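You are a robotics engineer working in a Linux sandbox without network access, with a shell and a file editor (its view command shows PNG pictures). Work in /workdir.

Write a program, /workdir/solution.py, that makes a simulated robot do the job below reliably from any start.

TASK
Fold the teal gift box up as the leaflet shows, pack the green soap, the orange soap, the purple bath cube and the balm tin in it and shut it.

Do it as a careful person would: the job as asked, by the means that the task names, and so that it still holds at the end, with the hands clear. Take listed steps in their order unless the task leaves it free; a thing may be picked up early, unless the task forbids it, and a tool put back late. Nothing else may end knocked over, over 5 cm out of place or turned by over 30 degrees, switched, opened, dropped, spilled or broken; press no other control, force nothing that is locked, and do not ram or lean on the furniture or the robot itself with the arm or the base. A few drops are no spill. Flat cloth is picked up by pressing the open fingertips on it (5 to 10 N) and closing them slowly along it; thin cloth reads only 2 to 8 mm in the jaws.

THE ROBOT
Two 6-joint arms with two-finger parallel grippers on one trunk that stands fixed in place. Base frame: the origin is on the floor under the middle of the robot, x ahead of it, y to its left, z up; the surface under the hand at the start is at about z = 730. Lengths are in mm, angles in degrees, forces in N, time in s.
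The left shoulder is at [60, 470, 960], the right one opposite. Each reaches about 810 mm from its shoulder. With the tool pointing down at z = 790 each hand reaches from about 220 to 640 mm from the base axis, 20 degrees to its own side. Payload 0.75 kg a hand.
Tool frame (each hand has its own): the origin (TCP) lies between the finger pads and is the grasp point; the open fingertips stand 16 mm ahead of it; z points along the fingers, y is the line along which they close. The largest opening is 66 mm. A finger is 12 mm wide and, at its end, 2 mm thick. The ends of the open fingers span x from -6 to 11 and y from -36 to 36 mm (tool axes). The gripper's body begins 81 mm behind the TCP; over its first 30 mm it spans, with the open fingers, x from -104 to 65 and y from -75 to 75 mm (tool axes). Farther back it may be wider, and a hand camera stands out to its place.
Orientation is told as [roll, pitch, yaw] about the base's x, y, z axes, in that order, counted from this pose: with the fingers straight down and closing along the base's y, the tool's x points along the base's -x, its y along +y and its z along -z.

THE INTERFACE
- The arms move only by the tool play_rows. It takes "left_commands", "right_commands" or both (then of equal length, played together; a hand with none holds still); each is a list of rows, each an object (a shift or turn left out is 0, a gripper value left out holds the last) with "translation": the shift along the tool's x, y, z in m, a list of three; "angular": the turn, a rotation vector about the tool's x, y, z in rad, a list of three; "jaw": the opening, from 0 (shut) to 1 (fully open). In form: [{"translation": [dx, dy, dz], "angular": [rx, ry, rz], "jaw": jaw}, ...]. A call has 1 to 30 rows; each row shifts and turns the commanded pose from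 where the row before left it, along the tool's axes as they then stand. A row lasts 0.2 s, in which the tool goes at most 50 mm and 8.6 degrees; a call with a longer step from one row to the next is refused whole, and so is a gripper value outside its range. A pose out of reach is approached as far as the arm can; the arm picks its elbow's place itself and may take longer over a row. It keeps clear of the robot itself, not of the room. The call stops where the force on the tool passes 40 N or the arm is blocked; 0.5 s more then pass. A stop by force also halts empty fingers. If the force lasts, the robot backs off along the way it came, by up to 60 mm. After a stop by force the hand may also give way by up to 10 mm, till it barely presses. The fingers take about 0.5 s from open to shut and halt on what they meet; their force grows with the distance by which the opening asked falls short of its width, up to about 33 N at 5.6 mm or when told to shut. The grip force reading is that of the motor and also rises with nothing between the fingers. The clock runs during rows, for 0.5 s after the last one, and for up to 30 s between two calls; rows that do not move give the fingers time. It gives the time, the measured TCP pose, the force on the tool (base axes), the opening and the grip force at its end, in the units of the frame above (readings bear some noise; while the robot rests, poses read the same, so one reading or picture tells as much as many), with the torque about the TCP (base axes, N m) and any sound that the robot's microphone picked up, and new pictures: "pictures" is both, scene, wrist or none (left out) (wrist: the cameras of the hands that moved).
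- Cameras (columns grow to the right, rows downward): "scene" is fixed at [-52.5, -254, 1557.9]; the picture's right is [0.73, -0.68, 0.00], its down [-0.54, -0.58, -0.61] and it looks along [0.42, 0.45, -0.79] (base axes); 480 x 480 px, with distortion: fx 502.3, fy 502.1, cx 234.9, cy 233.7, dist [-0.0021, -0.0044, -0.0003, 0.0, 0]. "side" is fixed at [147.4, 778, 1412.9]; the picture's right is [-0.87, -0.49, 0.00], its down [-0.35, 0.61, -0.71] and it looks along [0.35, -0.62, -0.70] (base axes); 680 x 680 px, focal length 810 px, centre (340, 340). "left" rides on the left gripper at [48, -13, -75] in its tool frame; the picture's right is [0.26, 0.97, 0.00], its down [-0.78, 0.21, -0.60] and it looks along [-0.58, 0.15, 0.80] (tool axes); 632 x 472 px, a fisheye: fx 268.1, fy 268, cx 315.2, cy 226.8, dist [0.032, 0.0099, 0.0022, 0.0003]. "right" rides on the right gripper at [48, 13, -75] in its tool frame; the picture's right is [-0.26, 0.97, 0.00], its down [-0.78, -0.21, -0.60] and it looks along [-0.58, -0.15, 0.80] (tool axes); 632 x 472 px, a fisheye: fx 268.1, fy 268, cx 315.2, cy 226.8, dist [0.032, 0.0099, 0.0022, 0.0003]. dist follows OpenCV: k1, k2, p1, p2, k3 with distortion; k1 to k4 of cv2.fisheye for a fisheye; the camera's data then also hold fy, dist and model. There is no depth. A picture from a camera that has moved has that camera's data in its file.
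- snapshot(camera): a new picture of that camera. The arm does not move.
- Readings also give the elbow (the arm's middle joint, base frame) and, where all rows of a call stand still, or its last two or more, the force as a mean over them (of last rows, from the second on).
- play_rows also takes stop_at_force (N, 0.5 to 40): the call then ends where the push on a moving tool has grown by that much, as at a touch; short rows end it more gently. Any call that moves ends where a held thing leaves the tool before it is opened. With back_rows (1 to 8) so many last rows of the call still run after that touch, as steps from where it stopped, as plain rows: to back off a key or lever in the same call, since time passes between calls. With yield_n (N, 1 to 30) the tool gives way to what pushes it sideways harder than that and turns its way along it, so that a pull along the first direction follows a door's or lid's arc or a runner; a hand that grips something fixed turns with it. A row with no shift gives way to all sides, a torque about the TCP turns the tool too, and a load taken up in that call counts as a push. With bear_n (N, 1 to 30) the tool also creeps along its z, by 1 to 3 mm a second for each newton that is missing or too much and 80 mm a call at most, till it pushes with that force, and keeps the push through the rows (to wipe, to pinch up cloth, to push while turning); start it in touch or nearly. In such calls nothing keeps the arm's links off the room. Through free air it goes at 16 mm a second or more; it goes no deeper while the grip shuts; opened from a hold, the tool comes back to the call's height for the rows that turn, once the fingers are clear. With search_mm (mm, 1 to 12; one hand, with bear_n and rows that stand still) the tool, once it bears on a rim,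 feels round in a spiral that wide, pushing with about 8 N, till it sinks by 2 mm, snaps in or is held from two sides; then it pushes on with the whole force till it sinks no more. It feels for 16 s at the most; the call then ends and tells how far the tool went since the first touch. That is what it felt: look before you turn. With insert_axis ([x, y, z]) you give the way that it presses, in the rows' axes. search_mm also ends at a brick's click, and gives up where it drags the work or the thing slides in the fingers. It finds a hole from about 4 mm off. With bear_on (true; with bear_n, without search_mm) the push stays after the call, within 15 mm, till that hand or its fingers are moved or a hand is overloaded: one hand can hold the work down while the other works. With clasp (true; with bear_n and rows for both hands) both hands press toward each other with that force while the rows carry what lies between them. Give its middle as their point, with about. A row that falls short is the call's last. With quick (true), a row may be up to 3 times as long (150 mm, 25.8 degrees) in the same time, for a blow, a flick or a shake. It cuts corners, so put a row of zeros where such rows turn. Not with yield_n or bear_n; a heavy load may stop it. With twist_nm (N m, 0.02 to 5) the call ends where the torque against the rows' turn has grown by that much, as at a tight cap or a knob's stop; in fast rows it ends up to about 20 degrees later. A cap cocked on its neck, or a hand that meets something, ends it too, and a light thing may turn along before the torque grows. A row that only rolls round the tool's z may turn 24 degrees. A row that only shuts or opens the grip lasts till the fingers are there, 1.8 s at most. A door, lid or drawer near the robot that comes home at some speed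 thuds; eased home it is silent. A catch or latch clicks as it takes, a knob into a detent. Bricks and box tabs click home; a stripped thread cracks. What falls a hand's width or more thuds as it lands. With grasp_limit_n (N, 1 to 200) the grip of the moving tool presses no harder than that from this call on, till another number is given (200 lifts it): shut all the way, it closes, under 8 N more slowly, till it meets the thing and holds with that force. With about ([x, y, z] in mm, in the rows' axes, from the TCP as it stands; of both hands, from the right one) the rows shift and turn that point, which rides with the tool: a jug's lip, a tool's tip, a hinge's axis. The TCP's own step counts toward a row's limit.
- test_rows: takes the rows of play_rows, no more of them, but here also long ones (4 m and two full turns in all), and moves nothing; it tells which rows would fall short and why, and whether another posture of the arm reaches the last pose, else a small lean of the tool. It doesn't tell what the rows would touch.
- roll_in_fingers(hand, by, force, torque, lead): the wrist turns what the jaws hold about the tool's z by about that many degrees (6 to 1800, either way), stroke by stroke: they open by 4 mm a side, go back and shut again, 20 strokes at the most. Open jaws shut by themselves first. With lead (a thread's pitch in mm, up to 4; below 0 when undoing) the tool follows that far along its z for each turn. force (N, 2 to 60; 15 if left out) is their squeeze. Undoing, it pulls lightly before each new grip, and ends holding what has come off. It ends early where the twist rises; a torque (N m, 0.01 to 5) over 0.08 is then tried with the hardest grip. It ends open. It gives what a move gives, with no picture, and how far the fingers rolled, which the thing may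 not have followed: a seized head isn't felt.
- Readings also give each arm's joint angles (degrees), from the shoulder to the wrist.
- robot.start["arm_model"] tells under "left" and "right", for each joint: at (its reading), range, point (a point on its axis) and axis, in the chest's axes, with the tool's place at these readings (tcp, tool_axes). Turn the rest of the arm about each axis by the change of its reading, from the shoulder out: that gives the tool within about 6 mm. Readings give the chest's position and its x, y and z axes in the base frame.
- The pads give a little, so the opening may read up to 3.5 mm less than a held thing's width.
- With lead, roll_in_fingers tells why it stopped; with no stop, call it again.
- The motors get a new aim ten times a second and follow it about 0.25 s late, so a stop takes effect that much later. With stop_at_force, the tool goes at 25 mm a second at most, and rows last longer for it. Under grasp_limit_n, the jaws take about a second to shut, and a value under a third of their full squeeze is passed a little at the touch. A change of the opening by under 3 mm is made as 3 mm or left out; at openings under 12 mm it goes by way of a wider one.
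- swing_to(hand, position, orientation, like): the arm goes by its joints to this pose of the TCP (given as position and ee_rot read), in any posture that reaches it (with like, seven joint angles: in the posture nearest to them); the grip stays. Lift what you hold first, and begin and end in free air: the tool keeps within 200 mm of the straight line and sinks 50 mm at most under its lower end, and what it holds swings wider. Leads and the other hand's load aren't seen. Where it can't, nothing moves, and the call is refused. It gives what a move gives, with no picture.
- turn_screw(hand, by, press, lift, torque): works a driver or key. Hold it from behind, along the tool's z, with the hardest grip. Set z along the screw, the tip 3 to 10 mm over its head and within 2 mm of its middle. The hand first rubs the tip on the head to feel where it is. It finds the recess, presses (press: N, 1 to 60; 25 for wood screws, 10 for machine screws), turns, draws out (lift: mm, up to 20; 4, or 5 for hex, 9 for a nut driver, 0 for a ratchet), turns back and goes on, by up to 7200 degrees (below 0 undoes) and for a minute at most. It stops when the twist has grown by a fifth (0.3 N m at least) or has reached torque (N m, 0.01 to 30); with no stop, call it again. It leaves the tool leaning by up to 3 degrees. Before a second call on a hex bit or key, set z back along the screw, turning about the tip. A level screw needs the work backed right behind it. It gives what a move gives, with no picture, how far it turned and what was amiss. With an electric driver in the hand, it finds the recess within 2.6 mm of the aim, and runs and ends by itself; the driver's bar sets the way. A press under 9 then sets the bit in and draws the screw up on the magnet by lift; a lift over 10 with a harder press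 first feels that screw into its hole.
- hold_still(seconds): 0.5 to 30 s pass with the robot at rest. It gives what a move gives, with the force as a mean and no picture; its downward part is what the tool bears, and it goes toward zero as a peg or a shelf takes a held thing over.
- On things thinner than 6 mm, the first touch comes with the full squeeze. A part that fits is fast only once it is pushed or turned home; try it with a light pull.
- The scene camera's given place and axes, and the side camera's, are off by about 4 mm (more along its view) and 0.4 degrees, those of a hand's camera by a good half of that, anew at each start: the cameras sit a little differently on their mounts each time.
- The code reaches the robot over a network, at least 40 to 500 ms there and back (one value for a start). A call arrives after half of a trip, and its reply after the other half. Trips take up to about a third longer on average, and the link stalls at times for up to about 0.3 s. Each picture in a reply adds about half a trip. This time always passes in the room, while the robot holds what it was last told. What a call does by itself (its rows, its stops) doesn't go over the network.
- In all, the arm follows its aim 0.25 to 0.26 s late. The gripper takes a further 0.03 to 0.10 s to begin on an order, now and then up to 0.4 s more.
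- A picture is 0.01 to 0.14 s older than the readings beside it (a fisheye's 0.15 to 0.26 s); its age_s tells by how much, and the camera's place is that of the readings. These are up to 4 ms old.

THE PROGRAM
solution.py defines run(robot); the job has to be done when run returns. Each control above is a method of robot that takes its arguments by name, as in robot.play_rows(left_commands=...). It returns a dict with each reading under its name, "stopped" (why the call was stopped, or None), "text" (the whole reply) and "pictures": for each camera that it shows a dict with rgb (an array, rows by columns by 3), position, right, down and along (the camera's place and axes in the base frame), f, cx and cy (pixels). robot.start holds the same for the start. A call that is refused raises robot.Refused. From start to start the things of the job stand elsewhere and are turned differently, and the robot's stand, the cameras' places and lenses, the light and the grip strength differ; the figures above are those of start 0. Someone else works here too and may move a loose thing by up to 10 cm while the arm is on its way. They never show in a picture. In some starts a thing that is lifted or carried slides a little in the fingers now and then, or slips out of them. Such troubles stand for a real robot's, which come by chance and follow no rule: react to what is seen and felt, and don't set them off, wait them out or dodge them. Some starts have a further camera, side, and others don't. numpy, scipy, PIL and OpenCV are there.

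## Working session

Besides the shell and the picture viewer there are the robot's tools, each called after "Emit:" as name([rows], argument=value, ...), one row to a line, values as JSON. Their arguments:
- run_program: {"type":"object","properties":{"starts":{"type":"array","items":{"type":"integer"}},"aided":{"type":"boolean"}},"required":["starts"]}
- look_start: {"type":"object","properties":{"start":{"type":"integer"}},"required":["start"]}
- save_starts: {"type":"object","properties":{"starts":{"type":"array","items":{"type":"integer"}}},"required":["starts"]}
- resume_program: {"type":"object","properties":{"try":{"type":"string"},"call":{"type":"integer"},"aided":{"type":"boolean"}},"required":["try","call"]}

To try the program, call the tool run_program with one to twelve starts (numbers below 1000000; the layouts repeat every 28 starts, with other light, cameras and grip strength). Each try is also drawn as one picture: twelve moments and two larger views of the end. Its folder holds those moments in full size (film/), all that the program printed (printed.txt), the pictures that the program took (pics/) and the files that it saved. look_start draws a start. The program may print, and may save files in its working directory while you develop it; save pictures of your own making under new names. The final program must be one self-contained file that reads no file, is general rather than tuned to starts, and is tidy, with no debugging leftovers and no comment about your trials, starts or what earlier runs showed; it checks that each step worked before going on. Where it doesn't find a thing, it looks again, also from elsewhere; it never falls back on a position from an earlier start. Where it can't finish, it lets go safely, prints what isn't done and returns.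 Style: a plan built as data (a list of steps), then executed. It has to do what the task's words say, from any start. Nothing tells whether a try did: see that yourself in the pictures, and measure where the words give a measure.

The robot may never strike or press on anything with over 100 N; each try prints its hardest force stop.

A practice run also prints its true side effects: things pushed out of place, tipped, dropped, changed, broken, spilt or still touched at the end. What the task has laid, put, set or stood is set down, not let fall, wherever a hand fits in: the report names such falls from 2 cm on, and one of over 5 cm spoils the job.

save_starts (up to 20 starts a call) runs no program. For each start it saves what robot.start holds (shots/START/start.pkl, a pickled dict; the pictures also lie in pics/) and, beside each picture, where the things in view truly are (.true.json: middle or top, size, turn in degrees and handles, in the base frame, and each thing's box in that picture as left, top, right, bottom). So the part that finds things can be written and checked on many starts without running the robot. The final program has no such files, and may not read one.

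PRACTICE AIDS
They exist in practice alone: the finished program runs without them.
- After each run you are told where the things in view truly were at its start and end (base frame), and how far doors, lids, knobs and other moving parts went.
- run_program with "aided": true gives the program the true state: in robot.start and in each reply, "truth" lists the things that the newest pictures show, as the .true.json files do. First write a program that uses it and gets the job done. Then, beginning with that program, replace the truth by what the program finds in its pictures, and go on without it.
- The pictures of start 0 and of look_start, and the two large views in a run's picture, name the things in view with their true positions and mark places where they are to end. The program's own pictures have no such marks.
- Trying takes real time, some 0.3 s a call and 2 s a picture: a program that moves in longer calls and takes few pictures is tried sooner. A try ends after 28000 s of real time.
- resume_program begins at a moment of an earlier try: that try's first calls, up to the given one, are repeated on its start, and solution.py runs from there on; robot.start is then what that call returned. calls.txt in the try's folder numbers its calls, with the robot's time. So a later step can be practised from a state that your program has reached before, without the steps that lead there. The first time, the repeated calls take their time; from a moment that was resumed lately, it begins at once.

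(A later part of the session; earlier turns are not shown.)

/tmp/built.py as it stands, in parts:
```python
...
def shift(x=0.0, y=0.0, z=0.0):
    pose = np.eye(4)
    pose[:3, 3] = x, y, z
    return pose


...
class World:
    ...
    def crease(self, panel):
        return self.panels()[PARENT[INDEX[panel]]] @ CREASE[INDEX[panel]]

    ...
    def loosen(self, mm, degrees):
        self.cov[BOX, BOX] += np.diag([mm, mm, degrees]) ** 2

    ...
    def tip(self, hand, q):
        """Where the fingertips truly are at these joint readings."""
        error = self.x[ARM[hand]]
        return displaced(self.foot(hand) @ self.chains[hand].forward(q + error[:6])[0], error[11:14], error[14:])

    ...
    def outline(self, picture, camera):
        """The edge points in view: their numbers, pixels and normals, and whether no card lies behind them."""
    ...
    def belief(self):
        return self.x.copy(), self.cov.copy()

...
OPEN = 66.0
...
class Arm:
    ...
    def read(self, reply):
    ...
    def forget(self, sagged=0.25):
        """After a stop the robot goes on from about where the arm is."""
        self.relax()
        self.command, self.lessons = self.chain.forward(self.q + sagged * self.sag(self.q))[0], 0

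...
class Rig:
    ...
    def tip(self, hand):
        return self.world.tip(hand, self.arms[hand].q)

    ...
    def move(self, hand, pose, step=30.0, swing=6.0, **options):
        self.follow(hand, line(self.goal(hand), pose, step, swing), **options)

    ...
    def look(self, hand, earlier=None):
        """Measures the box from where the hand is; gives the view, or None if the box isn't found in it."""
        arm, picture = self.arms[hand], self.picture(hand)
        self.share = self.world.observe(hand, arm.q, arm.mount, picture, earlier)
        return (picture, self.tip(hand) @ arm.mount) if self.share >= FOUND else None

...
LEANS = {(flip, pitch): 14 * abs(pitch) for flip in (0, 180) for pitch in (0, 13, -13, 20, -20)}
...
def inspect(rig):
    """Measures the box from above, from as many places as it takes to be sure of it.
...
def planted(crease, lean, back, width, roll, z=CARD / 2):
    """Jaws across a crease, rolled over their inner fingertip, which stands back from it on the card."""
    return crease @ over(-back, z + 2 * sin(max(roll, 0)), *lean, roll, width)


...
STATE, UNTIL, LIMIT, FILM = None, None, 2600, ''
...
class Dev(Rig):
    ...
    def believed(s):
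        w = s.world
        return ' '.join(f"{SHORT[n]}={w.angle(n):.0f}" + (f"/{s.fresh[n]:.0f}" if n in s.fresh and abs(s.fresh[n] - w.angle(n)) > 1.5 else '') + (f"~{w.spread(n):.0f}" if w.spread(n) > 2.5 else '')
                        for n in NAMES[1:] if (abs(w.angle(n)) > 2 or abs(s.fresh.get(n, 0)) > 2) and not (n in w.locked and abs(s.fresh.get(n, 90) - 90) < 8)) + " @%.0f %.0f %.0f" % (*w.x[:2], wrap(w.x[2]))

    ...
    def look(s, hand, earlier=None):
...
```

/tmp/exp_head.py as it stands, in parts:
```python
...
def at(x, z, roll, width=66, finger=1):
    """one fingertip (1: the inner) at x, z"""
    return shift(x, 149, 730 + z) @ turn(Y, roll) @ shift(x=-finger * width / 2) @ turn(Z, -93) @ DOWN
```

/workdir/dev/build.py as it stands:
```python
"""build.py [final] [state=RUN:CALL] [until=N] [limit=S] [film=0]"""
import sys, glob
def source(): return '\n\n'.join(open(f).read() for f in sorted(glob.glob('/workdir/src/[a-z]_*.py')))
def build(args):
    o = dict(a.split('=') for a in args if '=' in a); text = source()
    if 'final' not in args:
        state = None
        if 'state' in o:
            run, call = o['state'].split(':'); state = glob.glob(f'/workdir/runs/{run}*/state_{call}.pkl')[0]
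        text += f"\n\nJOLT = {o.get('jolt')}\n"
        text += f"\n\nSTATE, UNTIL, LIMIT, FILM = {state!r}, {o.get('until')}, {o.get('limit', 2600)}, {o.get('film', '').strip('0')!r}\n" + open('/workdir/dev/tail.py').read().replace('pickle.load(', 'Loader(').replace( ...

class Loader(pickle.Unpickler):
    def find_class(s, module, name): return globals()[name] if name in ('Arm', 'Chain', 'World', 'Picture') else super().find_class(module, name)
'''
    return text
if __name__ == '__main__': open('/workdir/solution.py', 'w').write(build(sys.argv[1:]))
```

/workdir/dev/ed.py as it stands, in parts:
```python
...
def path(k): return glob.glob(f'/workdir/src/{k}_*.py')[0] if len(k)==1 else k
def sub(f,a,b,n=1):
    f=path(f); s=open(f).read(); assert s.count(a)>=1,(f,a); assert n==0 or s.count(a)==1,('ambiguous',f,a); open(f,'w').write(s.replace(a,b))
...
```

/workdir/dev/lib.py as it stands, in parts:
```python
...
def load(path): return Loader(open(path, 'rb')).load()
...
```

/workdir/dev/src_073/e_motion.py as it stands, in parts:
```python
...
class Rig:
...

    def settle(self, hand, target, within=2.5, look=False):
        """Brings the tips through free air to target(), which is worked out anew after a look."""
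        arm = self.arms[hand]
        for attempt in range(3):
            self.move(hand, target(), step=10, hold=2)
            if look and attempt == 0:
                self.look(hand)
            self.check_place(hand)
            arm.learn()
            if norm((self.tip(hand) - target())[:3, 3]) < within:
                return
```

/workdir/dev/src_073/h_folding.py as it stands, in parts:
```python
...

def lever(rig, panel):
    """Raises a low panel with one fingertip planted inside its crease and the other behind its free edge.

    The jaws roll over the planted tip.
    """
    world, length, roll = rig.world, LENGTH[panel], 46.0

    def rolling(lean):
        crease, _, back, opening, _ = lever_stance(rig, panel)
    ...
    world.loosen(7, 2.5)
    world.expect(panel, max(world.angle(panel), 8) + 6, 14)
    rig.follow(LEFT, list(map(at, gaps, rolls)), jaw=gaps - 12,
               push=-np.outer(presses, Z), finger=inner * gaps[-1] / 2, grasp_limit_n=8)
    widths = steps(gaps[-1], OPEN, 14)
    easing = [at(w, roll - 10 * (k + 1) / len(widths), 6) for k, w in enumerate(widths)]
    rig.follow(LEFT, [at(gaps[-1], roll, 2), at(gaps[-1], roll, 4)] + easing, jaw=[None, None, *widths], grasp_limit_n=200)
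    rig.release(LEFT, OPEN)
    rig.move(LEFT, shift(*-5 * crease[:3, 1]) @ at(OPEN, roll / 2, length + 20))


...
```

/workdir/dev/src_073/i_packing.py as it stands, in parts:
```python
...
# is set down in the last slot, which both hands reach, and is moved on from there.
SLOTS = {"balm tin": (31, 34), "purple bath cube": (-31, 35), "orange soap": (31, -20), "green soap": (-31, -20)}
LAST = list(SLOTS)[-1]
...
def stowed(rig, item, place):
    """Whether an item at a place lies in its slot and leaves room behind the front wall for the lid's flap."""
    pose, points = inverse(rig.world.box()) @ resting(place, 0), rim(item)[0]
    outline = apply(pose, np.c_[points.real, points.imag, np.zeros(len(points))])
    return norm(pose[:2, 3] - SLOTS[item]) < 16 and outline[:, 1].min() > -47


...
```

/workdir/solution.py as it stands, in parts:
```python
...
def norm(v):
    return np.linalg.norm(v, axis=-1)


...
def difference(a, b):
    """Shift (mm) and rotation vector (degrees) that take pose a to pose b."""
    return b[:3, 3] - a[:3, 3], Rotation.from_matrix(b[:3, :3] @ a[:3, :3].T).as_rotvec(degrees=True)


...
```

```bash
cd /workdir && cat dev/ed.py && python3 - <<'E'
import sys; sys.path.insert(0,'dev')
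from ed import *
sub('e', '''    def settle(self, hand, target,''', '''    def sees_box(self, hand):
        """Whether the hand's camera finds the box about where it should be; what is known of it stays as it is."""
        before, seen = self.world.belief(), self.look(hand)
        self.world.x, self.world.cov = before
        return bool(seen)

    def settle(self, hand, target,''')
sub('h', '''    rig.move(LEFT, shift(*-5 * crease[:3, 1]) @ at(OPEN, roll / 2, length + 20))
''', '''    rig.move(LEFT, shift(*-5 * crease[:3, 1]) @ at(OPEN, roll / 2, length + 20), hold=1)
    if not rig.sees_box(LEFT):
        wipe_off(rig, crease, lean, roll / 2)
''')
sub('h', '''def lever(rig, panel):''', '''def wipe_off(rig, crease, lean, roll):
    """Card can cling to a fingertip that was planted on it; it comes off when it is set down and the jaws come upright."""
    rig.world.loosen(12, 2)
    for tilt, z in ((roll, 4), (0, 4), (0, 74)):
        rig.move(LEFT, planted(crease, lean, 6, OPEN, tilt, z), step=8, swing=4)


def lever(rig, panel):''')
sub('i', '"orange soap": (31, -20), "green soap": (-31, -20)}', '"orange soap": (31, -22), "green soap": (-31, -22)}')
sub('i', 'SLOTS[item]) < 16 and outline[:, 1].min() > -47', 'SLOTS[item]) < 14 and outline[:, 1].min() > -48.5')
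E
python3 dev/build.py until=4 && grep -n "SLOTS\[LAST\]" src/*.py
```

```text
import glob
def path(k): return glob.glob(f'/workdir/src/{k}_*.py')[0] if len(k)==1 else k
def sub(f,a,b,n=1):
    f=path(f); s=open(f).read(); assert s.count(a)>=1,(f,a); assert n==0 or s.count(a)==1,('ambiguous',f,a); open(f,'w').write(s.replace(a,b))
def redo(f,name,text):
    """replace a top-level function or a method"""
    import re
    f=path(f); s=open(f).read(); m=re.search(rf'^( *)def {name}\(',s,re.M); ind=m[1]
    e=re.search(rf'\n\n+(?={ind}(def|class) |[^ \n])',s[m.end():]); end=m.end()+e.start() if e else len(s)-1
    open(f,'w').write(s[:m.start()]+text.strip('\n')+s[end:])
src/i_packing.py:96:        stops = [(slot(rig, SLOTS[LAST]), 220)] * (LAST not in rig.packed) + [(stopover(rig), 700)]
```

Emit:
run_program(starts=[94], aided=true)

```text
start 94: the program ran to its end; ended at 237 s after 122 calls; force stops 0; side effects: none; picture: runs/077_start94/film.png
truly, at the start (base frame, mm): teal gift box middle [433.0, 150.0, 731.0], turned 178.0 degrees; green soap middle [415.0, -200.0, 747.0], turned -35.0 degrees; teal gift box inside top [432.0, 149.0, 732.0], turned 178.0 degrees; orange soap middle [430.0, -320.0, 747.0], turned -42.0 degrees; purple bath cube middle [482.0, -254.0, 747.0], turned -33.0 degrees; balm tin middle [363.0, -266.0, 747.0], turned -39.0 degrees; bamboo soap board middle [422.0, -260.0, 734.0], turned -39.0 degrees; teal gift box right back ear middle [312.0, 68.0, 731.0], turned to 0.0 degrees (shut 90.0, open 0.0); teal gift box lid flap middle [424.0, -98.0, 731.0], turned to -0.0 degrees (shut 90.0, open 0.0); teal gift box right side middle [315.0, 154.0, 731.0], turned to -0.0 degrees (shut 90.0, open 0.0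); teal gift box right lid wing middle [319.0, -19.0, 731.0], turned to 0.0 degrees (shut 90.0, open 0.0); teal gift box back wall middle [430.0, 63.0, 731.0], turned to -0.0 degrees (shut 90.0, open 0.0); teal gift box right front ear middle [318.0, 241.0, 731.0], turned to -0.0 degrees (shut 90.0, open 0.0); teal gift box lid middle [427.0, -19.0, 731.0], turned to -0.0 degrees (shut 90.0, open 0.0); teal gift box front wall middle [435.0, 237.0, 731.0], turned to -0.0 degrees (shut 90.0, open 0.0); teal gift box wall top middle [436.0, 266.0, 731.0], turned to 0.0 degrees (shut 90.0, open 0.0)
truly, at the end (base frame, mm): teal gift box middle [432.0, 238.0, 731.0], turned -2.0 degrees; green soap middle [415.0, -200.0, 747.0], turned -35.0 degrees; teal gift box inside top [432.0, 240.0, 732.0], turned -2.0 degrees; orange soap middle [430.0, -320.0, 747.0], turned -42.0 degrees; purple bath cube middle [482.0, -254.0, 747.0], turned -33.0 degrees; balm tin middle [363.0, -266.0, 747.0], turned -39.0 degrees; teal gift box left front ear middle [335.0, 155.0, 758.0], turned to -1.1 degrees (shut 90.0, open 0.0); teal gift box left side middle [338.0, 241.0, 758.0], turned to 84.9 degrees (shut 90.0, open 0.0); teal gift box front wall middle [429.0, 152.0, 731.0], turned to 0.0 degrees (shut 90.0, open 0.0); teal gift box wall top middle [429.0, 122.0, 731.0], turned to 0.3 degrees (shut 90.0, open 0.0); teal gift box right front ear middle [525.0, 149.0, 757.0], turned to -1.0 degrees (shut 90.0, open 0.0); teal gift box inner wall middle [428.0, 93.0, 731.0], turned to 0.2 degrees (shut 90.0, open 0.0); teal gift box right side middle [527.0, 236.0, 758.0], turned to 81.4 degrees (shut 90.0, open 0.0); teal gift box left back ear middle [340.0, 327.0, 758.0],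 turned to -1.1 degrees (shut 90.0, open 0.0); teal gift box back wall middle [434.0, 325.0, 731.0], turned to 0.0 degrees (shut 90.0, open 0.0); bamboo soap board middle [422.0, -260.0, 734.0], turned -39.0 degrees
truly, parts that move: teal gift box right back ear turns from 90 (shut) to 0 (open) degrees: 0 at the start, -4.3 to 0 on the way, -1.1 at the end; teal gift box lid flap turns from 90 (shut) to 0 (open) degrees: -0 at the start, -0 to -0 on the way, -0 at the end; teal gift box right side turns from 90 (shut) to 0 (open) degrees: -0 at the start, -0 to 141.5 on the way, 81.4 at the end; teal gift box right lid wing turns from 90 (shut) to 0 (open) degrees: 0 at the start, 0 to 0 on the way, 0 at the end; teal gift box back wall turns from 90 (shut) to 0 (open) degrees: -0 at the start, -0.8 to 1 on the way, 0 at the end; teal gift box right front ear turns from 90 (shut) to 0 (open) degrees: -0 at the start, -4.2 to -0 on the way, -1 at the end; teal gift box lid turns from 90 (shut) to 0 (open) degrees: -0 at the start, -0.1 to -0 on the way, -0 at the end; teal gift box front wall turns from 90 (shut) to 0 (open) degrees: -0 at the start, -0 to 0.8 on the way, 0 at the end
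The box is folded, packed and shut.
```

```bash
cd /workdir && grep -n "##\|sees_box\|wipe\|FAILED" runs/077_start94/trace.txt | cut -c1-200; sed -n 10,34p runs/077_start94/trace.txt | cut -c1-170
```

```text
1:0 t0 ## find the blank |  @0 0 0
10:10 t22 ## lift a side |  @429 148 177
25:25 t46    look l lift_a_side>lever>sees_box:943 0.92  rs=11 @427 148 177 moved[ 1.1 -0.4  0.4] err[-5.9 -0.4 -1. ]
28:27 t50 ## lift a side | rs=9 @427 150 177
43:42 t80    look l lift_a_side>lever>sees_box:943 0.98  rs=24 @437 146 177 moved[ 9.6 -1.9 -0.5] err[-5.1 -3.5 -0.1]
46:44 t85 ## stand up the right side | rs=22 @439 145 177
75:73 t146 ## stand up the left side | rs=83 @414 240 -1
90:88 t169    look l stand_up>lever>sees_box:943 0.96  rs=82 ls=14/13 @415 240 -2 moved[ 1.5  1.4 -0.5] err[-6.4 -2.1 -0.7]
93:90 t173 ## stand up the left side | rs=83 ls=12 @414 241 -2
108:105 t199    look l stand_up>lever>sees_box:943 0.99  rs=83 ls=29/27 @426 235 -1 moved[ 9.9 -4.4  0.6] err[-3.9 -5.7 -1. ]
111:107 t203 ## stand up the left side | rs=82 ls=26 @427 235 -1
126:122 t236 ## end rs=82 ls=85 @424 234 -2
10 t22 ## lift a side |  @429 148 177
11 t26 L approach>approach>travel:905 13 [118  -2  25][ 2  0 90] e[ 1 -2  1] F[-1  1  5] w66.1
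12 t26    look l lever>approach>approach:1136 0.98   @426 148 177 moved[-2.9  0.2 -0.1] err[-6.8 -2.  -1.4]
13 t28 L lift_a_side>lever:1380 1 [118  -2  23][ 2  0 90] e[ 1 -2 -1] F[-7  8 -5] w66.1
14 t29 L lift_a_side>lever>settle:951 4 [119  -2   3][ 2  0 90] e[ 2 -2 -2] F[ 0 -1  5] w66.1
15 t29    look l lift_a_side>lever>settle:953 0.98   @426 148 177 moved[-0.2 -0.   0.1] err[-7.  -2.  -1.3]
16 t31 L lift_a_side>lever>settle:951 3 [119  -2   2][ 1  0 90] e[ 3 -2 -3] F[ 4 -6  4] w66.1
17 t32 L lift_a_side>lever>settle:951 3 [119  -2   2][ 1  0 90] e[ 3 -2 -3] F[ 5 -7  3] w66.1
18 t34 L lift_a_side>lever:1388 3 [118   0   0][ 1  0 90] e[2 0 0] F[ 7 -8  9] w65.9
19 t35 L lift_a_side>lever:1389 2 [118   0   0][ 1  0 90] e[1 0 0] F[ 3 -5 19] w65.7
20 t36 L lift_a_side>lever:1391 1 [116  -1  -1][ 2  0 90] e[-1 -1  0] F[-1 -1 17] w58.1
21 t41 L lift_a_side>lever:1398 21 [102   0  17][-45   1  90] e[-2  0 -6] F[11 -8  8] w45.0
22 t43 L lift_a_side>lever:1402 3 [105   2  28][-38   0  90] e[-5  2  1] F[-13   8  -6] w65.7
23 t44 L lift_a_side>lever>release:806 2 [107   2  27][-36   0  90] e[-4  2  1] F[-12   8  -6] w65.7
24 t46 L lift_a_side>lever:1404 4 [106   2  89][-23   0  90] e[-3  2  1] F[-10   8  -4] w65.7
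25 t46    look l lift_a_side>lever>sees_box:943 0.92  rs=11 @427 148 177 moved[ 1.1 -0.4  0.4] err[-5.9 -0.4 -1. ]
26 t50 L lift_a_side>inspect>travel:905 11 [-82  -9 162][ 0  0 93] e[0 3 2] F[ 7 -5  0] w65.7
27 t50    look l lift_a_side>inspect:1118 1.00  rs=9 @427 150 177 moved[1.  2.2 0.3] err[-6.   2.1 -1. ]
27 t50 ## lift a side | rs=9 @427 150 177
28 t57 L approach>approach>travel:905 30 [115   1  34][  2   0 -90] e[-2  1 -1] F[-2  2  4] w65.7
29 t57    look l lever>approach>approach:1136 0.97  rs=10 @427 148 177 moved[ 0.2 -2.3  0.4] err[-5.7 -0.1 -0.6]
30 t59 L lift_a_side>lever:1380 1 [116   1  36][  3   0 -90] e[-1  1  0] F[ 6 -7  2] w65.7
31 t60 L lift_a_side>lever>settle:951 5 [116   1   7][  3   0 -90] e[-1  1  0] F[ 3 -1  5] w65.7
32 t60    look l lift_a_side>lever>settle:953 0.98  rs=11 @427 147 177 moved[ 0.  -0.4  0. ] err[-5.7 -0.5 -0.6]
33 t62 L lift_a_side>lever>settle:951 3 [116   1   7][  3   0 -90] e[-1  1  0] F[ 5 -7  2] w65.7
```

```bash
cd /workdir && python3 dev/build.py state=077_start94:10 && cat >> solution.py <<'E'

def run(robot):
    g = Dev(robot, STATE); w = g.world
    for hand, arm in g.arms.items(): arm.read(robot.start); arm.forget(0.75)
    s = [s for s in Loader(open('/workdir/runs/077_start94/seen.pkl', 'rb')).load()[1] if 'sees_box' in s['where']][0]
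    w.x, w.cov = s['x'].copy(), s['cov'].copy(); w.looks[LEFT] = 5
    crease = w.crease('right side'); here = g.tip(LEFT)
    lean = min(LEANS, key=lambda lean: norm(difference(here, planted(crease, lean, 8, OPEN, 23, 74))[1]))
    print(lean, difference(here, planted(crease, lean, 8, OPEN, 23, 74)))
    seen = g.sees_box(LEFT); print('sees', seen, g.share)
    if not seen: wipe_off(g, crease, lean, 23)
    inspect(g); print(g.believed(), g.fresh.get('box'))
E
```

```text
(no output)
```

Emit:
resume_program(try="073_start94", call=24, aided=true)

```text
start 94: the program ran to its end; ended at 57 s after 6 calls; force stops 0; side effects: none; picture: runs/078_start94/film.png
truly, at the start (base frame, mm): teal gift box middle [433.0, 150.0, 731.0], turned 178.0 degrees; green soap middle [415.0, -200.0, 747.0], turned -35.0 degrees; teal gift box inside top [432.0, 149.0, 732.0], turned 178.0 degrees; orange soap middle [430.0, -320.0, 747.0], turned -42.0 degrees; purple bath cube middle [482.0, -254.0, 747.0], turned -33.0 degrees; balm tin middle [363.0, -266.0, 747.0], turned -39.0 degrees; bamboo soap board middle [422.0, -260.0, 734.0], turned -39.0 degrees; teal gift box right back ear middle [312.0, 68.0, 731.0], turned to 0.0 degrees (shut 90.0, open 0.0); teal gift box lid flap middle [424.0, -98.0, 731.0], turned to -0.0 degrees (shut 90.0, open 0.0); teal gift box right side middle [315.0, 154.0, 731.0], turned to -0.0 degrees (shut 90.0, open 0.0); teal gift box right lid wing middle [319.0, -19.0, 731.0], turned to 0.0 degrees (shut 90.0, open 0.0); teal gift box back wall middle [430.0, 63.0, 731.0], turned to -0.0 degrees (shut 90.0, open 0.0); teal gift box right front ear middle [318.0, 241.0, 731.0], turned to -0.0 degrees (shut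 90.0, open 0.0); teal gift box lid middle [427.0, -19.0, 731.0], turned to -0.0 degrees (shut 90.0, open 0.0); teal gift box front wall middle [435.0, 237.0, 731.0], turned to -0.0 degrees (shut 90.0, open 0.0); teal gift box wall top middle [436.0, 266.0, 731.0], turned to 0.0 degrees (shut 90.0, open 0.0)
truly, at the end (base frame, mm): teal gift box middle [440.0, 145.0, 731.0], turned 178.0 degrees; green soap middle [415.0, -200.0, 747.0], turned -35.0 degrees; teal gift box inside top [440.0, 144.0, 732.0], turned 178.0 degrees; orange soap middle [430.0, -320.0, 747.0], turned -42.0 degrees; purple bath cube middle [482.0, -254.0, 747.0], turned -33.0 degrees; balm tin middle [363.0, -266.0, 747.0], turned -39.0 degrees; teal gift box left side middle [558.0, 141.0, 731.0], turned to 0.1 degrees (shut 90.0, open 0.0); teal gift box left front ear middle [560.0, 228.0, 731.0], turned to 0.8 degrees (shut 90.0, open 0.0); teal gift box front wall middle [442.0, 231.0, 731.0], turned to 0.5 degrees (shut 90.0, open 0.0); teal gift box left back ear middle [555.0, 55.0, 732.0], turned to 1.2 degrees (shut 90.0, open 0.0); teal gift box back wall middle [437.0, 58.0, 731.0], turned to -0.1 degrees (shut 90.0, open 0.0); teal gift box wall top middle [443.0, 261.0, 731.0], turned to 0.1 degrees (shut 90.0, open 0.0); bamboo soap board middle [422.0, -260.0, 734.0], turned -39.0 degrees; teal gift box inner wall middle [444.0, 290.0, 732.0], turned to 0.1 degrees (shut 90.0, open 0.0); teal gift box right side middle [322.0, 148.0, 737.0], turned to 12.1 degrees (shut 90.0, open 0.0); teal gift box left lid wing middle [542.0, -31.0, 731.0], turned to 0.0 degrees (shut 90.0, open 0.0)
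truly, parts that move: teal gift box right back ear turns from 90 (shut) to 0 (open) degrees: 0 at the start, -0.1 to 0 on the way, -0.1 at the end; teal gift box lid flap turns from 90 (shut) to 0 (open) degrees: -0 at the start, -0 to -0 on the way, -0 at the end; teal gift box right side turns from 90 (shut) to 0 (open) degrees: -0 at the start, -0 to 19.4 on the way, 12.1 at the end; teal gift box right lid wing turns from 90 (shut) to 0 (open) degrees: 0 at the start, 0 to 1.7 on the way, 1.2 at the end; teal gift box back wall turns from 90 (shut) to 0 (open) degrees: -0 at the start, -1.3 to 1.7 on the way, -0.1 at the end; teal gift box right front ear turns from 90 (shut) to 0 (open) degrees: -0 at the start, -0 to 1.3 on the way, 0.7 at the end; teal gift box lid turns from 90 (shut) to 0 (open) degrees: -0 at the start, -0.1 to 0.2 on the way, 0.1 at the end; teal gift box front wall turns from 90 (shut) to 0 (open) degrees: -0 at the start, -0.1 to 0.5 on the way, 0.5 at the end
(180, 0) (array([-7.3,  3. , -1. ]), array([ 0. , -0.3, -0.1]))
sees False 0.35454545454545455
rs=10/12 @433 147 177 ([440.0, 145.0, 731.0], 178.0, 0)
```

```bash
cd /workdir && python3 dev/build.py
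```

```text
(no output)
```

Emit:
run_program(starts=[91,92,93,95,96,97,98,100,101,102,104,105], aided=true)

```text
start 91: the program ran to its end; ended at 1626 s after 825 calls; force stops 0; side effects: none; picture: runs/079_start91/film.png
truly, at the start (base frame, mm): teal gift box middle [418.0, 128.0, 731.0], turned -15.0 degrees; green soap middle [402.0, -349.0, 747.0], turned 126.0 degrees; teal gift box inside top [419.0, 130.0, 732.0], turned -15.0 degrees; orange soap middle [428.0, -232.0, 747.0], turned 119.0 degrees; purple bath cube middle [357.0, -276.0, 747.0], turned 128.0 degrees; balm tin middle [473.0, -305.0, 747.0], turned 122.0 degrees; bamboo soap board middle [415.0, -291.0, 734.0], turned 122.0 degrees; teal gift box wall top middle [389.0, 16.0, 731.0], turned to 0.0 degrees (shut 90.0, open 0.0); teal gift box inner wall middle [382.0, -12.0, 731.0], turned to 0.0 degrees (shut 90.0, open 0.0); teal gift box front wall middle [396.0, 44.0, 731.0], turned to -0.0 degrees (shut 90.0, open 0.0); teal gift box left front ear middle [283.0, 74.0, 731.0], turned to -0.0 degrees (shut 90.0, open 0.0); teal gift box left side middle [304.0, 158.0, 731.0], turned to -0.0 degrees (shut 90.0, open 0.0); teal gift box right front ear middle [510.0, 15.0, 731.0], turned to -0.0 degrees (shut 90.0, open 0.0); teal gift box right side middle [533.0, 99.0, 731.0], turned to -0.0 degrees (shut 90.0, open 0.0); teal gift box back wall middle [440.0, 212.0, 731.0], turned to -0.0 degrees (shut 90.0, open 0.0); teal gift box left back ear middle [326.0, 241.0, 731.0], turned to 0.0 degrees (shut 90.0, open 0.0)
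truly, at the end (base frame, mm): teal gift box middle [341.0, 176.0, 731.0], turned 0.0 degrees; green soap middle [310.0, 164.0, 741.0], turned 89.0 degrees; teal gift box inside top [341.0, 178.0, 732.0], turned 0.0 degrees; orange soap middle [371.0, 159.0, 741.0], turned -88.0 degrees; purple bath cube middle [312.0, 212.0, 741.0], turned -1.0 degrees; teal gift box left lid wing middle [254.0, 179.0, 764.0], turned to 90.8 degrees (shut 90.0, open 0.0); teal gift box wall top middle [341.0, 119.0, 785.0], turned to 90.3 degrees (shut 90.0, open 0.0); teal gift box lid middle [341.0, 182.0, 784.0], turned to 93.3 degrees (shut 90.0, open 0.0); teal gift box left front ear middle [280.0, 119.0, 758.0], turned to 89.6 degrees (shut 90.0, open 0.0); teal gift box left side middle [250.0, 176.0, 758.0], turned to 89.6 degrees (shut 90.0, open 0.0); teal gift box lid flap middle [341.0, 125.0, 760.0], turned to 86.6 degrees (shut 90.0, open 0.0); teal gift box inner wall middle [341.0, 122.0, 758.0], turned to 89.0 degrees (shut 90.0, open 0.0); teal gift box front wall middle [341.0, 117.0, 758.0], turned to 89.5 degrees (shut 90.0, open 0.0); teal gift box left back ear middle [279.0, 234.0, 758.0], turned to 89.5 degrees (shut 90.0, open 0.0); teal gift box back wall middle [341.0, 237.0, 758.0], turned to 87.8 degrees (shut 90.0, open 0.0); teal gift box right lid wing middle [429.0, 179.0, 764.0], turned to 90.8 degrees (shut 90.0, open 0.0)
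truly, parts that move: teal gift box wall top turns from 90 (shut) to 0 (open) degrees: 0 at the start, -1.5 to 91.8 on the way, 90.3 at the end; teal gift box inner wall turns from 90 (shut) to 0 (open) degrees: 0 at the start, 0 to 136.7 on the way, 89 at the end; teal gift box front wall turns from 90 (shut) to 0 (open) degrees: -0 at the start, -4 to 90.5 on the way, 89.5 at the end; teal gift box left front ear turns from 90 (shut) to 0 (open) degrees: -0 at the start, -9.1 to 150.4 on the way, 89.6 at the end; teal gift box left side turns from 90 (shut) to 0 (open) degrees: -0 at the start, -0 to 145.2 on the way, 89.6 at the end; teal gift box right front ear turns from 90 (shut) to 0 (open) degrees: -0 at the start, -11.3 to 147.1 on the way, 89.6 at the end; teal gift box right side turns from 90 (shut) to 0 (open) degrees: -0 at the start, -0 to 146.3 on the way, 89.6 at the end; teal gift box back wall turns from 90 (shut) to 0 (open) degrees: -0 at the start, -2.4 to 90.5 on the way, 87.8 at the end
The box is folded, packed and shut.

start 92: the program ran to its end; ended at 1678 s after 762 calls; force stops 0; side effects: none; picture: runs/079_start92/film.png
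truly, at the start (base frame, mm): teal gift box middle [330.0, 149.0, 731.0], turned -102.0 degrees; green soap middle [440.0, -185.0, 747.0], turned 167.0 degrees; teal gift box inside top [331.0, 148.0, 732.0], turned -102.0 degrees; orange soap middle [382.0, -80.0, 747.0], turned 160.0 degrees; purple bath cube middle [358.0, -161.0, 747.0], turned 169.0 degrees; balm tin middle [464.0, -105.0, 747.0], turned 163.0 degrees; bamboo soap board middle [411.0, -133.0, 734.0], turned 163.0 degrees; teal gift box front wall middle [245.0, 167.0, 731.0], turned to -0.0 degrees (shut 90.0, open 0.0); teal gift box back wall middle [415.0, 131.0, 731.0], turned to -0.0 degrees (shut 90.0, open 0.0); teal gift box right side middle [305.0, 33.0, 731.0], turned to -0.0 degrees (shut 90.0, open 0.0); teal gift box wall top middle [217.0, 173.0, 731.0], turned to -0.0 degrees (shut 90.0, open 0.0); teal gift box right back ear middle [390.0, 16.0, 731.0], turned to 0.0 degrees (shut 90.0, open 0.0); teal gift box left side middle [355.0, 264.0, 731.0], turned to -0.0 degrees (shut 90.0, open 0.0); teal gift box right front ear middle [221.0, 52.0, 731.0], turned to -0.0 degrees (shut 90.0, open 0.0); teal gift box inner wall middle [188.0, 179.0, 731.0], turned to -0.0 degrees (shut 90.0, open 0.0); teal gift box left front ear middle [270.0, 282.0, 731.0], turned to -0.0 degrees (shut 90.0, open 0.0)
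truly, at the end (base frame, mm): teal gift box middle [340.0, 186.0, 731.0], turned 1.0 degrees; green soap middle [309.0, 164.0, 741.0], turned 89.0 degrees; teal gift box inside top [340.0, 187.0, 732.0], turned 1.0 degrees; orange soap middle [373.0, 168.0, 741.0], turned -90.0 degrees; purple bath cube middle [310.0, 219.0, 741.0], turned 92.0 degrees; balm tin middle [369.0, 220.0, 741.0], turned -105.0 degrees; teal gift box left lid wing middle [254.0, 187.0, 763.0], turned to 93.9 degrees (shut 90.0, open 0.0); teal gift box wall top middle [342.0, 129.0, 785.0], turned to 90.1 degrees (shut 90.0, open 0.0); teal gift box lid middle [340.0, 192.0, 783.0], turned to 93.6 degrees (shut 90.0, open 0.0); teal gift box left front ear middle [280.0, 127.0, 758.0], turned to 89.6 degrees (shut 90.0, open 0.0); teal gift box left side middle [249.0, 184.0, 758.0], turned to 89.6 degrees (shut 90.0, open 0.0); teal gift box lid flap middle [342.0, 135.0, 759.0], turned to 86.2 degrees (shut 90.0, open 0.0); teal gift box inner wall middle [342.0, 131.0, 758.0], turned to 89.1 degrees (shut 90.0, open 0.0); teal gift box front wall middle [342.0, 126.0, 758.0], turned to 89.5 degrees (shut 90.0, open 0.0); teal gift box left back ear middle [277.0, 242.0, 758.0], turned to 89.5 degrees (shut 90.0, open 0.0); teal gift box back wall middle [339.0, 247.0, 758.0], turned to 87.8 degrees (shut 90.0, open 0.0)
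truly, parts that move: teal gift box front wall turns from 90 (shut) to 0 (open) degrees: -0 at the start, -2.7 to 90.5 on the way, 89.5 at the end; teal gift box back wall turns from 90 (shut) to 0 (open) degrees: -0 at the start, -2.1 to 90.2 on the way, 87.8 at the end; teal gift box right side turns from 90 (shut) to 0 (open) degrees: -0 at the start, -0 to 146.6 on the way, 89.6 at the end; teal gift box wall top turns from 90 (shut) to 0 (open) degrees: -0 at the start, -2.3 to 91.5 on the way, 90.1 at the end; teal gift box right back ear turns from 90 (shut) to 0 (open) degrees: 0 at the start, -12 to 150.6 on the way, 89.5 at the end; teal gift box left side turns from 90 (shut) to 0 (open) degrees: -0 at the start, -0 to 144.6 on the way, 89.6 at the end; teal gift box right front ear turns from 90 (shut) to 0 (open) degrees: -0 at the start, -11.8 to 150 on the way, 89.6 at the end; teal gift box inner wall turns from 90 (shut) to 0 (open) degrees: -0 at the start, -0 to 136 on the way, 89.1 at the end
roll the front wall over and lock it: the right hand is held off its place
The box is folded, packed and shut.

start 93: the program ran to its end; ended at 1739 s after 713 calls; force stops 0; side effects: none; picture: runs/079_start93/film.png
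truly, at the start (base frame, mm): teal gift box middle [341.0, 120.0, 731.0], turned -109.0 degrees; green soap middle [403.0, -244.0, 747.0], turned 92.0 degrees; teal gift box inside top [342.0, 120.0, 732.0], turned -109.0 degrees; orange soap middle [490.0, -161.0, 747.0], turned 85.0 degrees; purple bath cube middle [406.0, -158.0, 747.0], turned 94.0 degrees; balm tin middle [487.0, -247.0, 747.0], turned 88.0 degrees; teal gift box back wall middle [423.0, 91.0, 731.0], turned to -0.0 degrees (shut 90.0, open 0.0); teal gift box left back ear middle [461.0, 203.0, 731.0], turned to 0.0 degrees (shut 90.0, open 0.0); teal gift box lid middle [501.0, 64.0, 731.0], turned to -0.0 degrees (shut 90.0, open 0.0); teal gift box left side middle [380.0, 231.0, 731.0], turned to -0.0 degrees (shut 90.0, open 0.0); teal gift box right back ear middle [383.0, -20.0, 731.0], turned to 0.0 degrees (shut 90.0, open 0.0); teal gift box right side middle [302.0, 8.0, 731.0], turned to -0.0 degrees (shut 90.0, open 0.0); teal gift box left lid wing middle [540.0, 164.0, 731.0], turned to 0.0 degrees (shut 90.0, open 0.0); teal gift box front wall middle [259.0, 149.0, 731.0], turned to -0.0 degrees (shut 90.0, open 0.0); teal gift box right lid wing middle [469.0, -39.0, 731.0], turned to 0.0 degrees (shut 90.0, open 0.0); teal gift box wall top middle [232.0, 158.0, 731.0], turned to -0.0 degrees (shut 90.0, open 0.0)
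truly, at the end (base frame, mm): teal gift box middle [339.0, 183.0, 731.0], turned 0.0 degrees; green soap middle [309.0, 159.0, 741.0], turned -91.0 degrees; teal gift box inside top [339.0, 184.0, 732.0], turned 0.0 degrees; orange soap middle [374.0, 160.0, 741.0], turned -89.0 degrees; purple bath cube middle [311.0, 219.0, 741.0], turned 1.0 degrees; balm tin middle [372.0, 221.0, 741.0], turned 178.0 degrees; teal gift box left lid wing middle [252.0, 185.0, 764.0], turned to 90.9 degrees (shut 90.0, open 0.0); teal gift box wall top middle [340.0, 126.0, 785.0], turned to 94.6 degrees (shut 90.0, open 0.0); teal gift box lid middle [339.0, 189.0, 784.0], turned to 93.1 degrees (shut 90.0, open 0.0); teal gift box left front ear middle [278.0, 125.0, 758.0], turned to 89.6 degrees (shut 90.0, open 0.0); teal gift box left side middle [248.0, 183.0, 758.0], turned to 89.7 degrees (shut 90.0, open 0.0); teal gift box lid flap middle [340.0, 132.0, 760.0], turned to 86.7 degrees (shut 90.0, open 0.0); teal gift box inner wall middle [340.0, 129.0, 758.0], turned to 84.6 degrees (shut 90.0, open 0.0); teal gift box front wall middle [340.0, 123.0, 758.0], turned to 89.5 degrees (shut 90.0, open 0.0); teal gift box left back ear middle [277.0, 240.0, 758.0], turned to 89.5 degrees (shut 90.0, open 0.0); teal gift box back wall middle [339.0, 244.0, 758.0], turned to 87.8 degrees (shut 90.0, open 0.0)
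truly, parts that move: teal gift box back wall turns from 90 (shut) to 0 (open) degrees: -0 at the start, -2.8 to 90.5 on the way, 87.8 at the end; teal gift box left back ear turns from 90 (shut) to 0 (open) degrees: 0 at the start, -12.7 to 151.2 on the way, 89.5 at the end; teal gift box lid turns from 90 (shut) to 0 (open) degrees: -0 at the start, -3.1 to 93.1 on the way, 93.1 at the end; teal gift box left side turns from 90 (shut) to 0 (open) degrees: -0 at the start, -0 to 146.9 on the way, 89.7 at the end; teal gift box right back ear turns from 90 (shut) to 0 (open) degrees: 0 at the start, -11.6 to 148.6 on the way, 89.5 at the end; teal gift box right side turns from 90 (shut) to 0 (open) degrees: -0 at the start, -0 to 146.3 on the way, 89.9 at the end; teal gift box left lid wing turns from 90 (shut) to 0 (open) degrees: 0 at the start, 0 to 155.6 on the way, 90.9 at the end; teal gift box front wall turns from 90 (shut) to 0 (open) degrees: -0 at the start, -2.6 to 90.5 on the way, 89.5 at the end
roll the front wall over and lock it: the inner wall wasn't caught
The box is folded, packed and shut.

start 95: the program ran to its end; ended at 1370 s after 701 calls; force stops 0; side effects: none; picture: runs/079_start95/film.png
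truly, at the start (base frame, mm): teal gift box middle [409.0, 167.0, 731.0], turned -56.0 degrees; green soap middle [559.0, -174.0, 747.0], turned -132.0 degrees; teal gift box inside top [410.0, 168.0, 732.0], turned -56.0 degrees; orange soap middle [438.0, -174.0, 747.0], turned -139.0 degrees; purple bath cube middle [497.0, -234.0, 747.0], turned -130.0 degrees; balm tin middle [500.0, -114.0, 747.0], turned -136.0 degrees; teal gift box front wall middle [337.0, 119.0, 731.0], turned to -0.0 degrees (shut 90.0, open 0.0); teal gift box wall top middle [312.0, 102.0, 731.0], turned to -0.0 degrees (shut 90.0, open 0.0); teal gift box inner wall middle [288.0, 86.0, 731.0], turned to -0.0 degrees (shut 90.0, open 0.0); bamboo soap board middle [499.0, -174.0, 734.0], turned -136.0 degrees; teal gift box left front ear middle [271.0, 217.0, 731.0], turned to -0.0 degrees (shut 90.0, open 0.0); teal gift box right front ear middle [402.0, 21.0, 731.0], turned to -0.0 degrees (shut 90.0, open 0.0); teal gift box left side middle [343.0, 265.0, 731.0], turned to -0.0 degrees (shut 90.0, open 0.0); teal gift box right side middle [474.0, 69.0, 731.0], turned to -0.0 degrees (shut 90.0, open 0.0); teal gift box back wall middle [481.0, 215.0, 731.0], turned to -0.0 degrees (shut 90.0, open 0.0); teal gift box left back ear middle [415.0, 313.0, 731.0], turned to 0.0 degrees (shut 90.0, open 0.0)
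truly, at the end (base frame, mm): teal gift box middle [342.0, 185.0, 731.0], turned 1.0 degrees; green soap middle [313.0, 167.0, 741.0], turned -90.0 degrees; teal gift box inside top [342.0, 187.0, 732.0], turned 1.0 degrees; orange soap middle [371.0, 164.0, 741.0], turned -91.0 degrees; purple bath cube middle [312.0, 221.0, 741.0], turned -178.0 degrees; balm tin middle [372.0, 222.0, 741.0], turned -44.0 degrees; teal gift box wall top middle [343.0, 128.0, 785.0], turned to 89.6 degrees (shut 90.0, open 0.0); teal gift box left lid wing middle [254.0, 187.0, 763.0], turned to 89.4 degrees (shut 90.0, open 0.0); teal gift box left front ear middle [281.0, 127.0, 758.0], turned to 89.6 degrees (shut 90.0, open 0.0); teal gift box lid middle [342.0, 191.0, 783.0], turned to 93.7 degrees (shut 90.0, open 0.0); teal gift box left side middle [251.0, 184.0, 758.0], turned to 89.6 degrees (shut 90.0, open 0.0); teal gift box lid flap middle [343.0, 134.0, 759.0], turned to 86.2 degrees (shut 90.0, open 0.0); teal gift box inner wall middle [343.0, 131.0, 758.0], turned to 89.7 degrees (shut 90.0, open 0.0); teal gift box front wall middle [343.0, 126.0, 758.0], turned to 89.5 degrees (shut 90.0, open 0.0); teal gift box left back ear middle [279.0, 242.0, 758.0], turned to 89.5 degrees (shut 90.0, open 0.0); teal gift box back wall middle [341.0, 246.0, 758.0], turned to 87.8 degrees (shut 90.0, open 0.0)
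truly, parts that move: teal gift box front wall turns from 90 (shut) to 0 (open) degrees: -0 at the start, -3 to 90.5 on the way, 89.5 at the end; teal gift box wall top turns from 90 (shut) to 0 (open) degrees: -0 at the start, -2.3 to 91 on the way, 89.6 at the end; teal gift box inner wall turns from 90 (shut) to 0 (open) degrees: -0 at the start, -0 to 135.4 on the way, 89.7 at the end; teal gift box left front ear turns from 90 (shut) to 0 (open) degrees: -0 at the start, -7.2 to 149.9 on the way, 89.6 at the end; teal gift box right front ear turns from 90 (shut) to 0 (open) degrees: -0 at the start, -12.8 to 147.3 on the way, 89.6 at the end; teal gift box left side turns from 90 (shut) to 0 (open) degrees: -0 at the start, -0 to 144.3 on the way, 89.6 at the end; teal gift box right side turns from 90 (shut) to 0 (open) degrees: -0 at the start, -0 to 147.1 on the way, 89.6 at the end; teal gift box back wall turns from 90 (shut) to 0 (open) degrees: -0 at the start, -2.4 to 90.5 on the way, 87.8 at the end
The box is folded, packed and shut.

start 96: the program ran to its end; ended at 1357 s after 649 calls; force stops 0; side effects: none; picture: runs/079_start96/film.png
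truly, at the start (base frame, mm): teal gift box middle [371.0, 151.0, 731.0], turned -45.0 degrees; green soap middle [442.0, -280.0, 747.0], turned -167.0 degrees; teal gift box inside top [372.0, 152.0, 732.0], turned -45.0 degrees; orange soap middle [344.0, -211.0, 747.0], turned -174.0 degrees; purple bath cube middle [357.0, -294.0, 747.0], turned -165.0 degrees; balm tin middle [429.0, -197.0, 747.0], turned -171.0 degrees; teal gift box front wall middle [310.0, 90.0, 731.0], turned to -0.0 degrees (shut 90.0, open 0.0); teal gift box wall top middle [289.0, 69.0, 731.0], turned to 0.0 degrees (shut 90.0, open 0.0); teal gift box inner wall middle [268.0, 49.0, 731.0], turned to 0.0 degrees (shut 90.0, open 0.0); teal gift box right front ear middle [393.0, 6.0, 731.0], turned to -0.0 degrees (shut 90.0, open 0.0); bamboo soap board middle [393.0, -245.0, 734.0], turned -171.0 degrees; teal gift box right side middle [454.0, 67.0, 731.0], turned to -0.0 degrees (shut 90.0, open 0.0); teal gift box left front ear middle [227.0, 174.0, 731.0], turned to -0.0 degrees (shut 90.0, open 0.0); teal gift box left side middle [288.0, 235.0, 731.0], turned to -0.0 degrees (shut 90.0, open 0.0); teal gift box back wall middle [433.0, 212.0, 731.0], turned to -0.0 degrees (shut 90.0, open 0.0); teal gift box right back ear middle [515.0, 128.0, 731.0], turned to 0.0 degrees (shut 90.0, open 0.0)
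truly, at the end (base frame, mm): teal gift box middle [332.0, 189.0, 731.0], turned 1.0 degrees; teal gift box inside top [332.0, 190.0, 732.0], turned 1.0 degrees; orange soap middle [365.0, 170.0, 741.0], turned 92.0 degrees; teal gift box wall top middle [332.0, 131.0, 785.0], turned to 90.5 degrees (shut 90.0, open 0.0); teal gift box left lid wing middle [244.0, 191.0, 763.0], turned to 89.1 degrees (shut 90.0, open 0.0); teal gift box left front ear middle [271.0, 131.0, 758.0], turned to 89.6 degrees (shut 90.0, open 0.0); teal gift box lid middle [332.0, 194.0, 783.0], turned to 93.9 degrees (shut 90.0, open 0.0); teal gift box left side middle [241.0, 188.0, 758.0], turned to 89.6 degrees (shut 90.0, open 0.0); teal gift box lid flap middle [332.0, 137.0, 758.0], turned to 86.0 degrees (shut 90.0, open 0.0); teal gift box inner wall middle [332.0, 134.0, 758.0], turned to 88.7 degrees (shut 90.0, open 0.0); teal gift box front wall middle [333.0, 129.0, 758.0], turned to 89.5 degrees (shut 90.0, open 0.0); teal gift box left back ear middle [269.0, 245.0, 758.0], turned to 89.5 degrees (shut 90.0, open 0.0); teal gift box back wall middle [331.0, 249.0, 758.0], turned to 87.9 degrees (shut 90.0, open 0.0); teal gift box right lid wing middle [419.0, 193.0, 763.0], turned to 90.8 degrees (shut 90.0, open 0.0); teal gift box right side middle [423.0, 190.0, 758.0], turned to 90.0 degrees (shut 90.0, open 0.0); bamboo soap board middle [394.0, -245.0, 734.0], turned -171.0 degrees
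truly, parts that move: teal gift box front wall turns from 90 (shut) to 0 (open) degrees: -0 at the start, -1.5 to 90.5 on the way, 89.5 at the end; teal gift box wall top turns from 90 (shut) to 0 (open) degrees: 0 at the start, -2 to 92 on the way, 90.5 at the end; teal gift box inner wall turns from 90 (shut) to 0 (open) degrees: 0 at the start, 0 to 140.4 on the way, 88.7 at the end; teal gift box right front ear turns from 90 (shut) to 0 (open) degrees: -0 at the start, -13.1 to 148.3 on the way, 89.6 at the end; teal gift box right side turns from 90 (shut) to 0 (open) degrees: -0 at the start, -0 to 147.2 on the way, 90 at the end; teal gift box left front ear turns from 90 (shut) to 0 (open) degrees: -0 at the start, -8.9 to 151 on the way, 89.6 at the end; teal gift box left side turns from 90 (shut) to 0 (open) degrees: -0 at the start, -0 to 145.2 on the way, 89.6 at the end; teal gift box back wall turns from 90 (shut) to 0 (open) degrees: -0 at the start, -2.3 to 90.5 on the way, 87.9 at the end
stand up the left lid wing: the jaws didn't shut on the card
The box is folded, packed and shut.

start 97: the program ran to its end; ended at 1663 s after 768 calls; force stops 0; side effects: none; picture: runs/079_start97/film.png
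truly, at the start (base frame, mm): teal gift box middle [364.0, 239.0, 731.0], turned -70.0 degrees; green soap middle [417.0, -9.0, 747.0], turned -72.0 degrees; teal gift box inside top [365.0, 240.0, 732.0], turned -70.0 degrees; orange soap middle [357.0, -113.0, 747.0], turned -79.0 degrees; purple bath cube middle [438.0, -92.0, 747.0], turned -70.0 degrees; balm tin middle [336.0, -29.0, 747.0], turned -76.0 degrees; bamboo soap board middle [387.0, -61.0, 734.0], turned -76.0 degrees; teal gift box front wall middle [283.0, 209.0, 731.0], turned to -0.0 degrees (shut 90.0, open 0.0); teal gift box wall top middle [256.0, 199.0, 731.0], turned to -0.0 degrees (shut 90.0, open 0.0); teal gift box right front ear middle [324.0, 99.0, 731.0], turned to -0.0 degrees (shut 90.0, open 0.0); teal gift box inner wall middle [228.0, 189.0, 731.0], turned to -0.0 degrees (shut 90.0, open 0.0); teal gift box right side middle [405.0, 129.0, 731.0], turned to -0.0 degrees (shut 90.0, open 0.0); teal gift box left front ear middle [242.0, 320.0, 731.0], turned to -0.0 degrees (shut 90.0, open 0.0); teal gift box back wall middle [446.0, 269.0, 731.0], turned to -0.0 degrees (shut 90.0, open 0.0); teal gift box right back ear middle [486.0, 159.0, 731.0], turned to 0.0 degrees (shut 90.0, open 0.0); teal gift box left side middle [323.0, 350.0, 731.0], turned to -0.0 degrees (shut 90.0, open 0.0)
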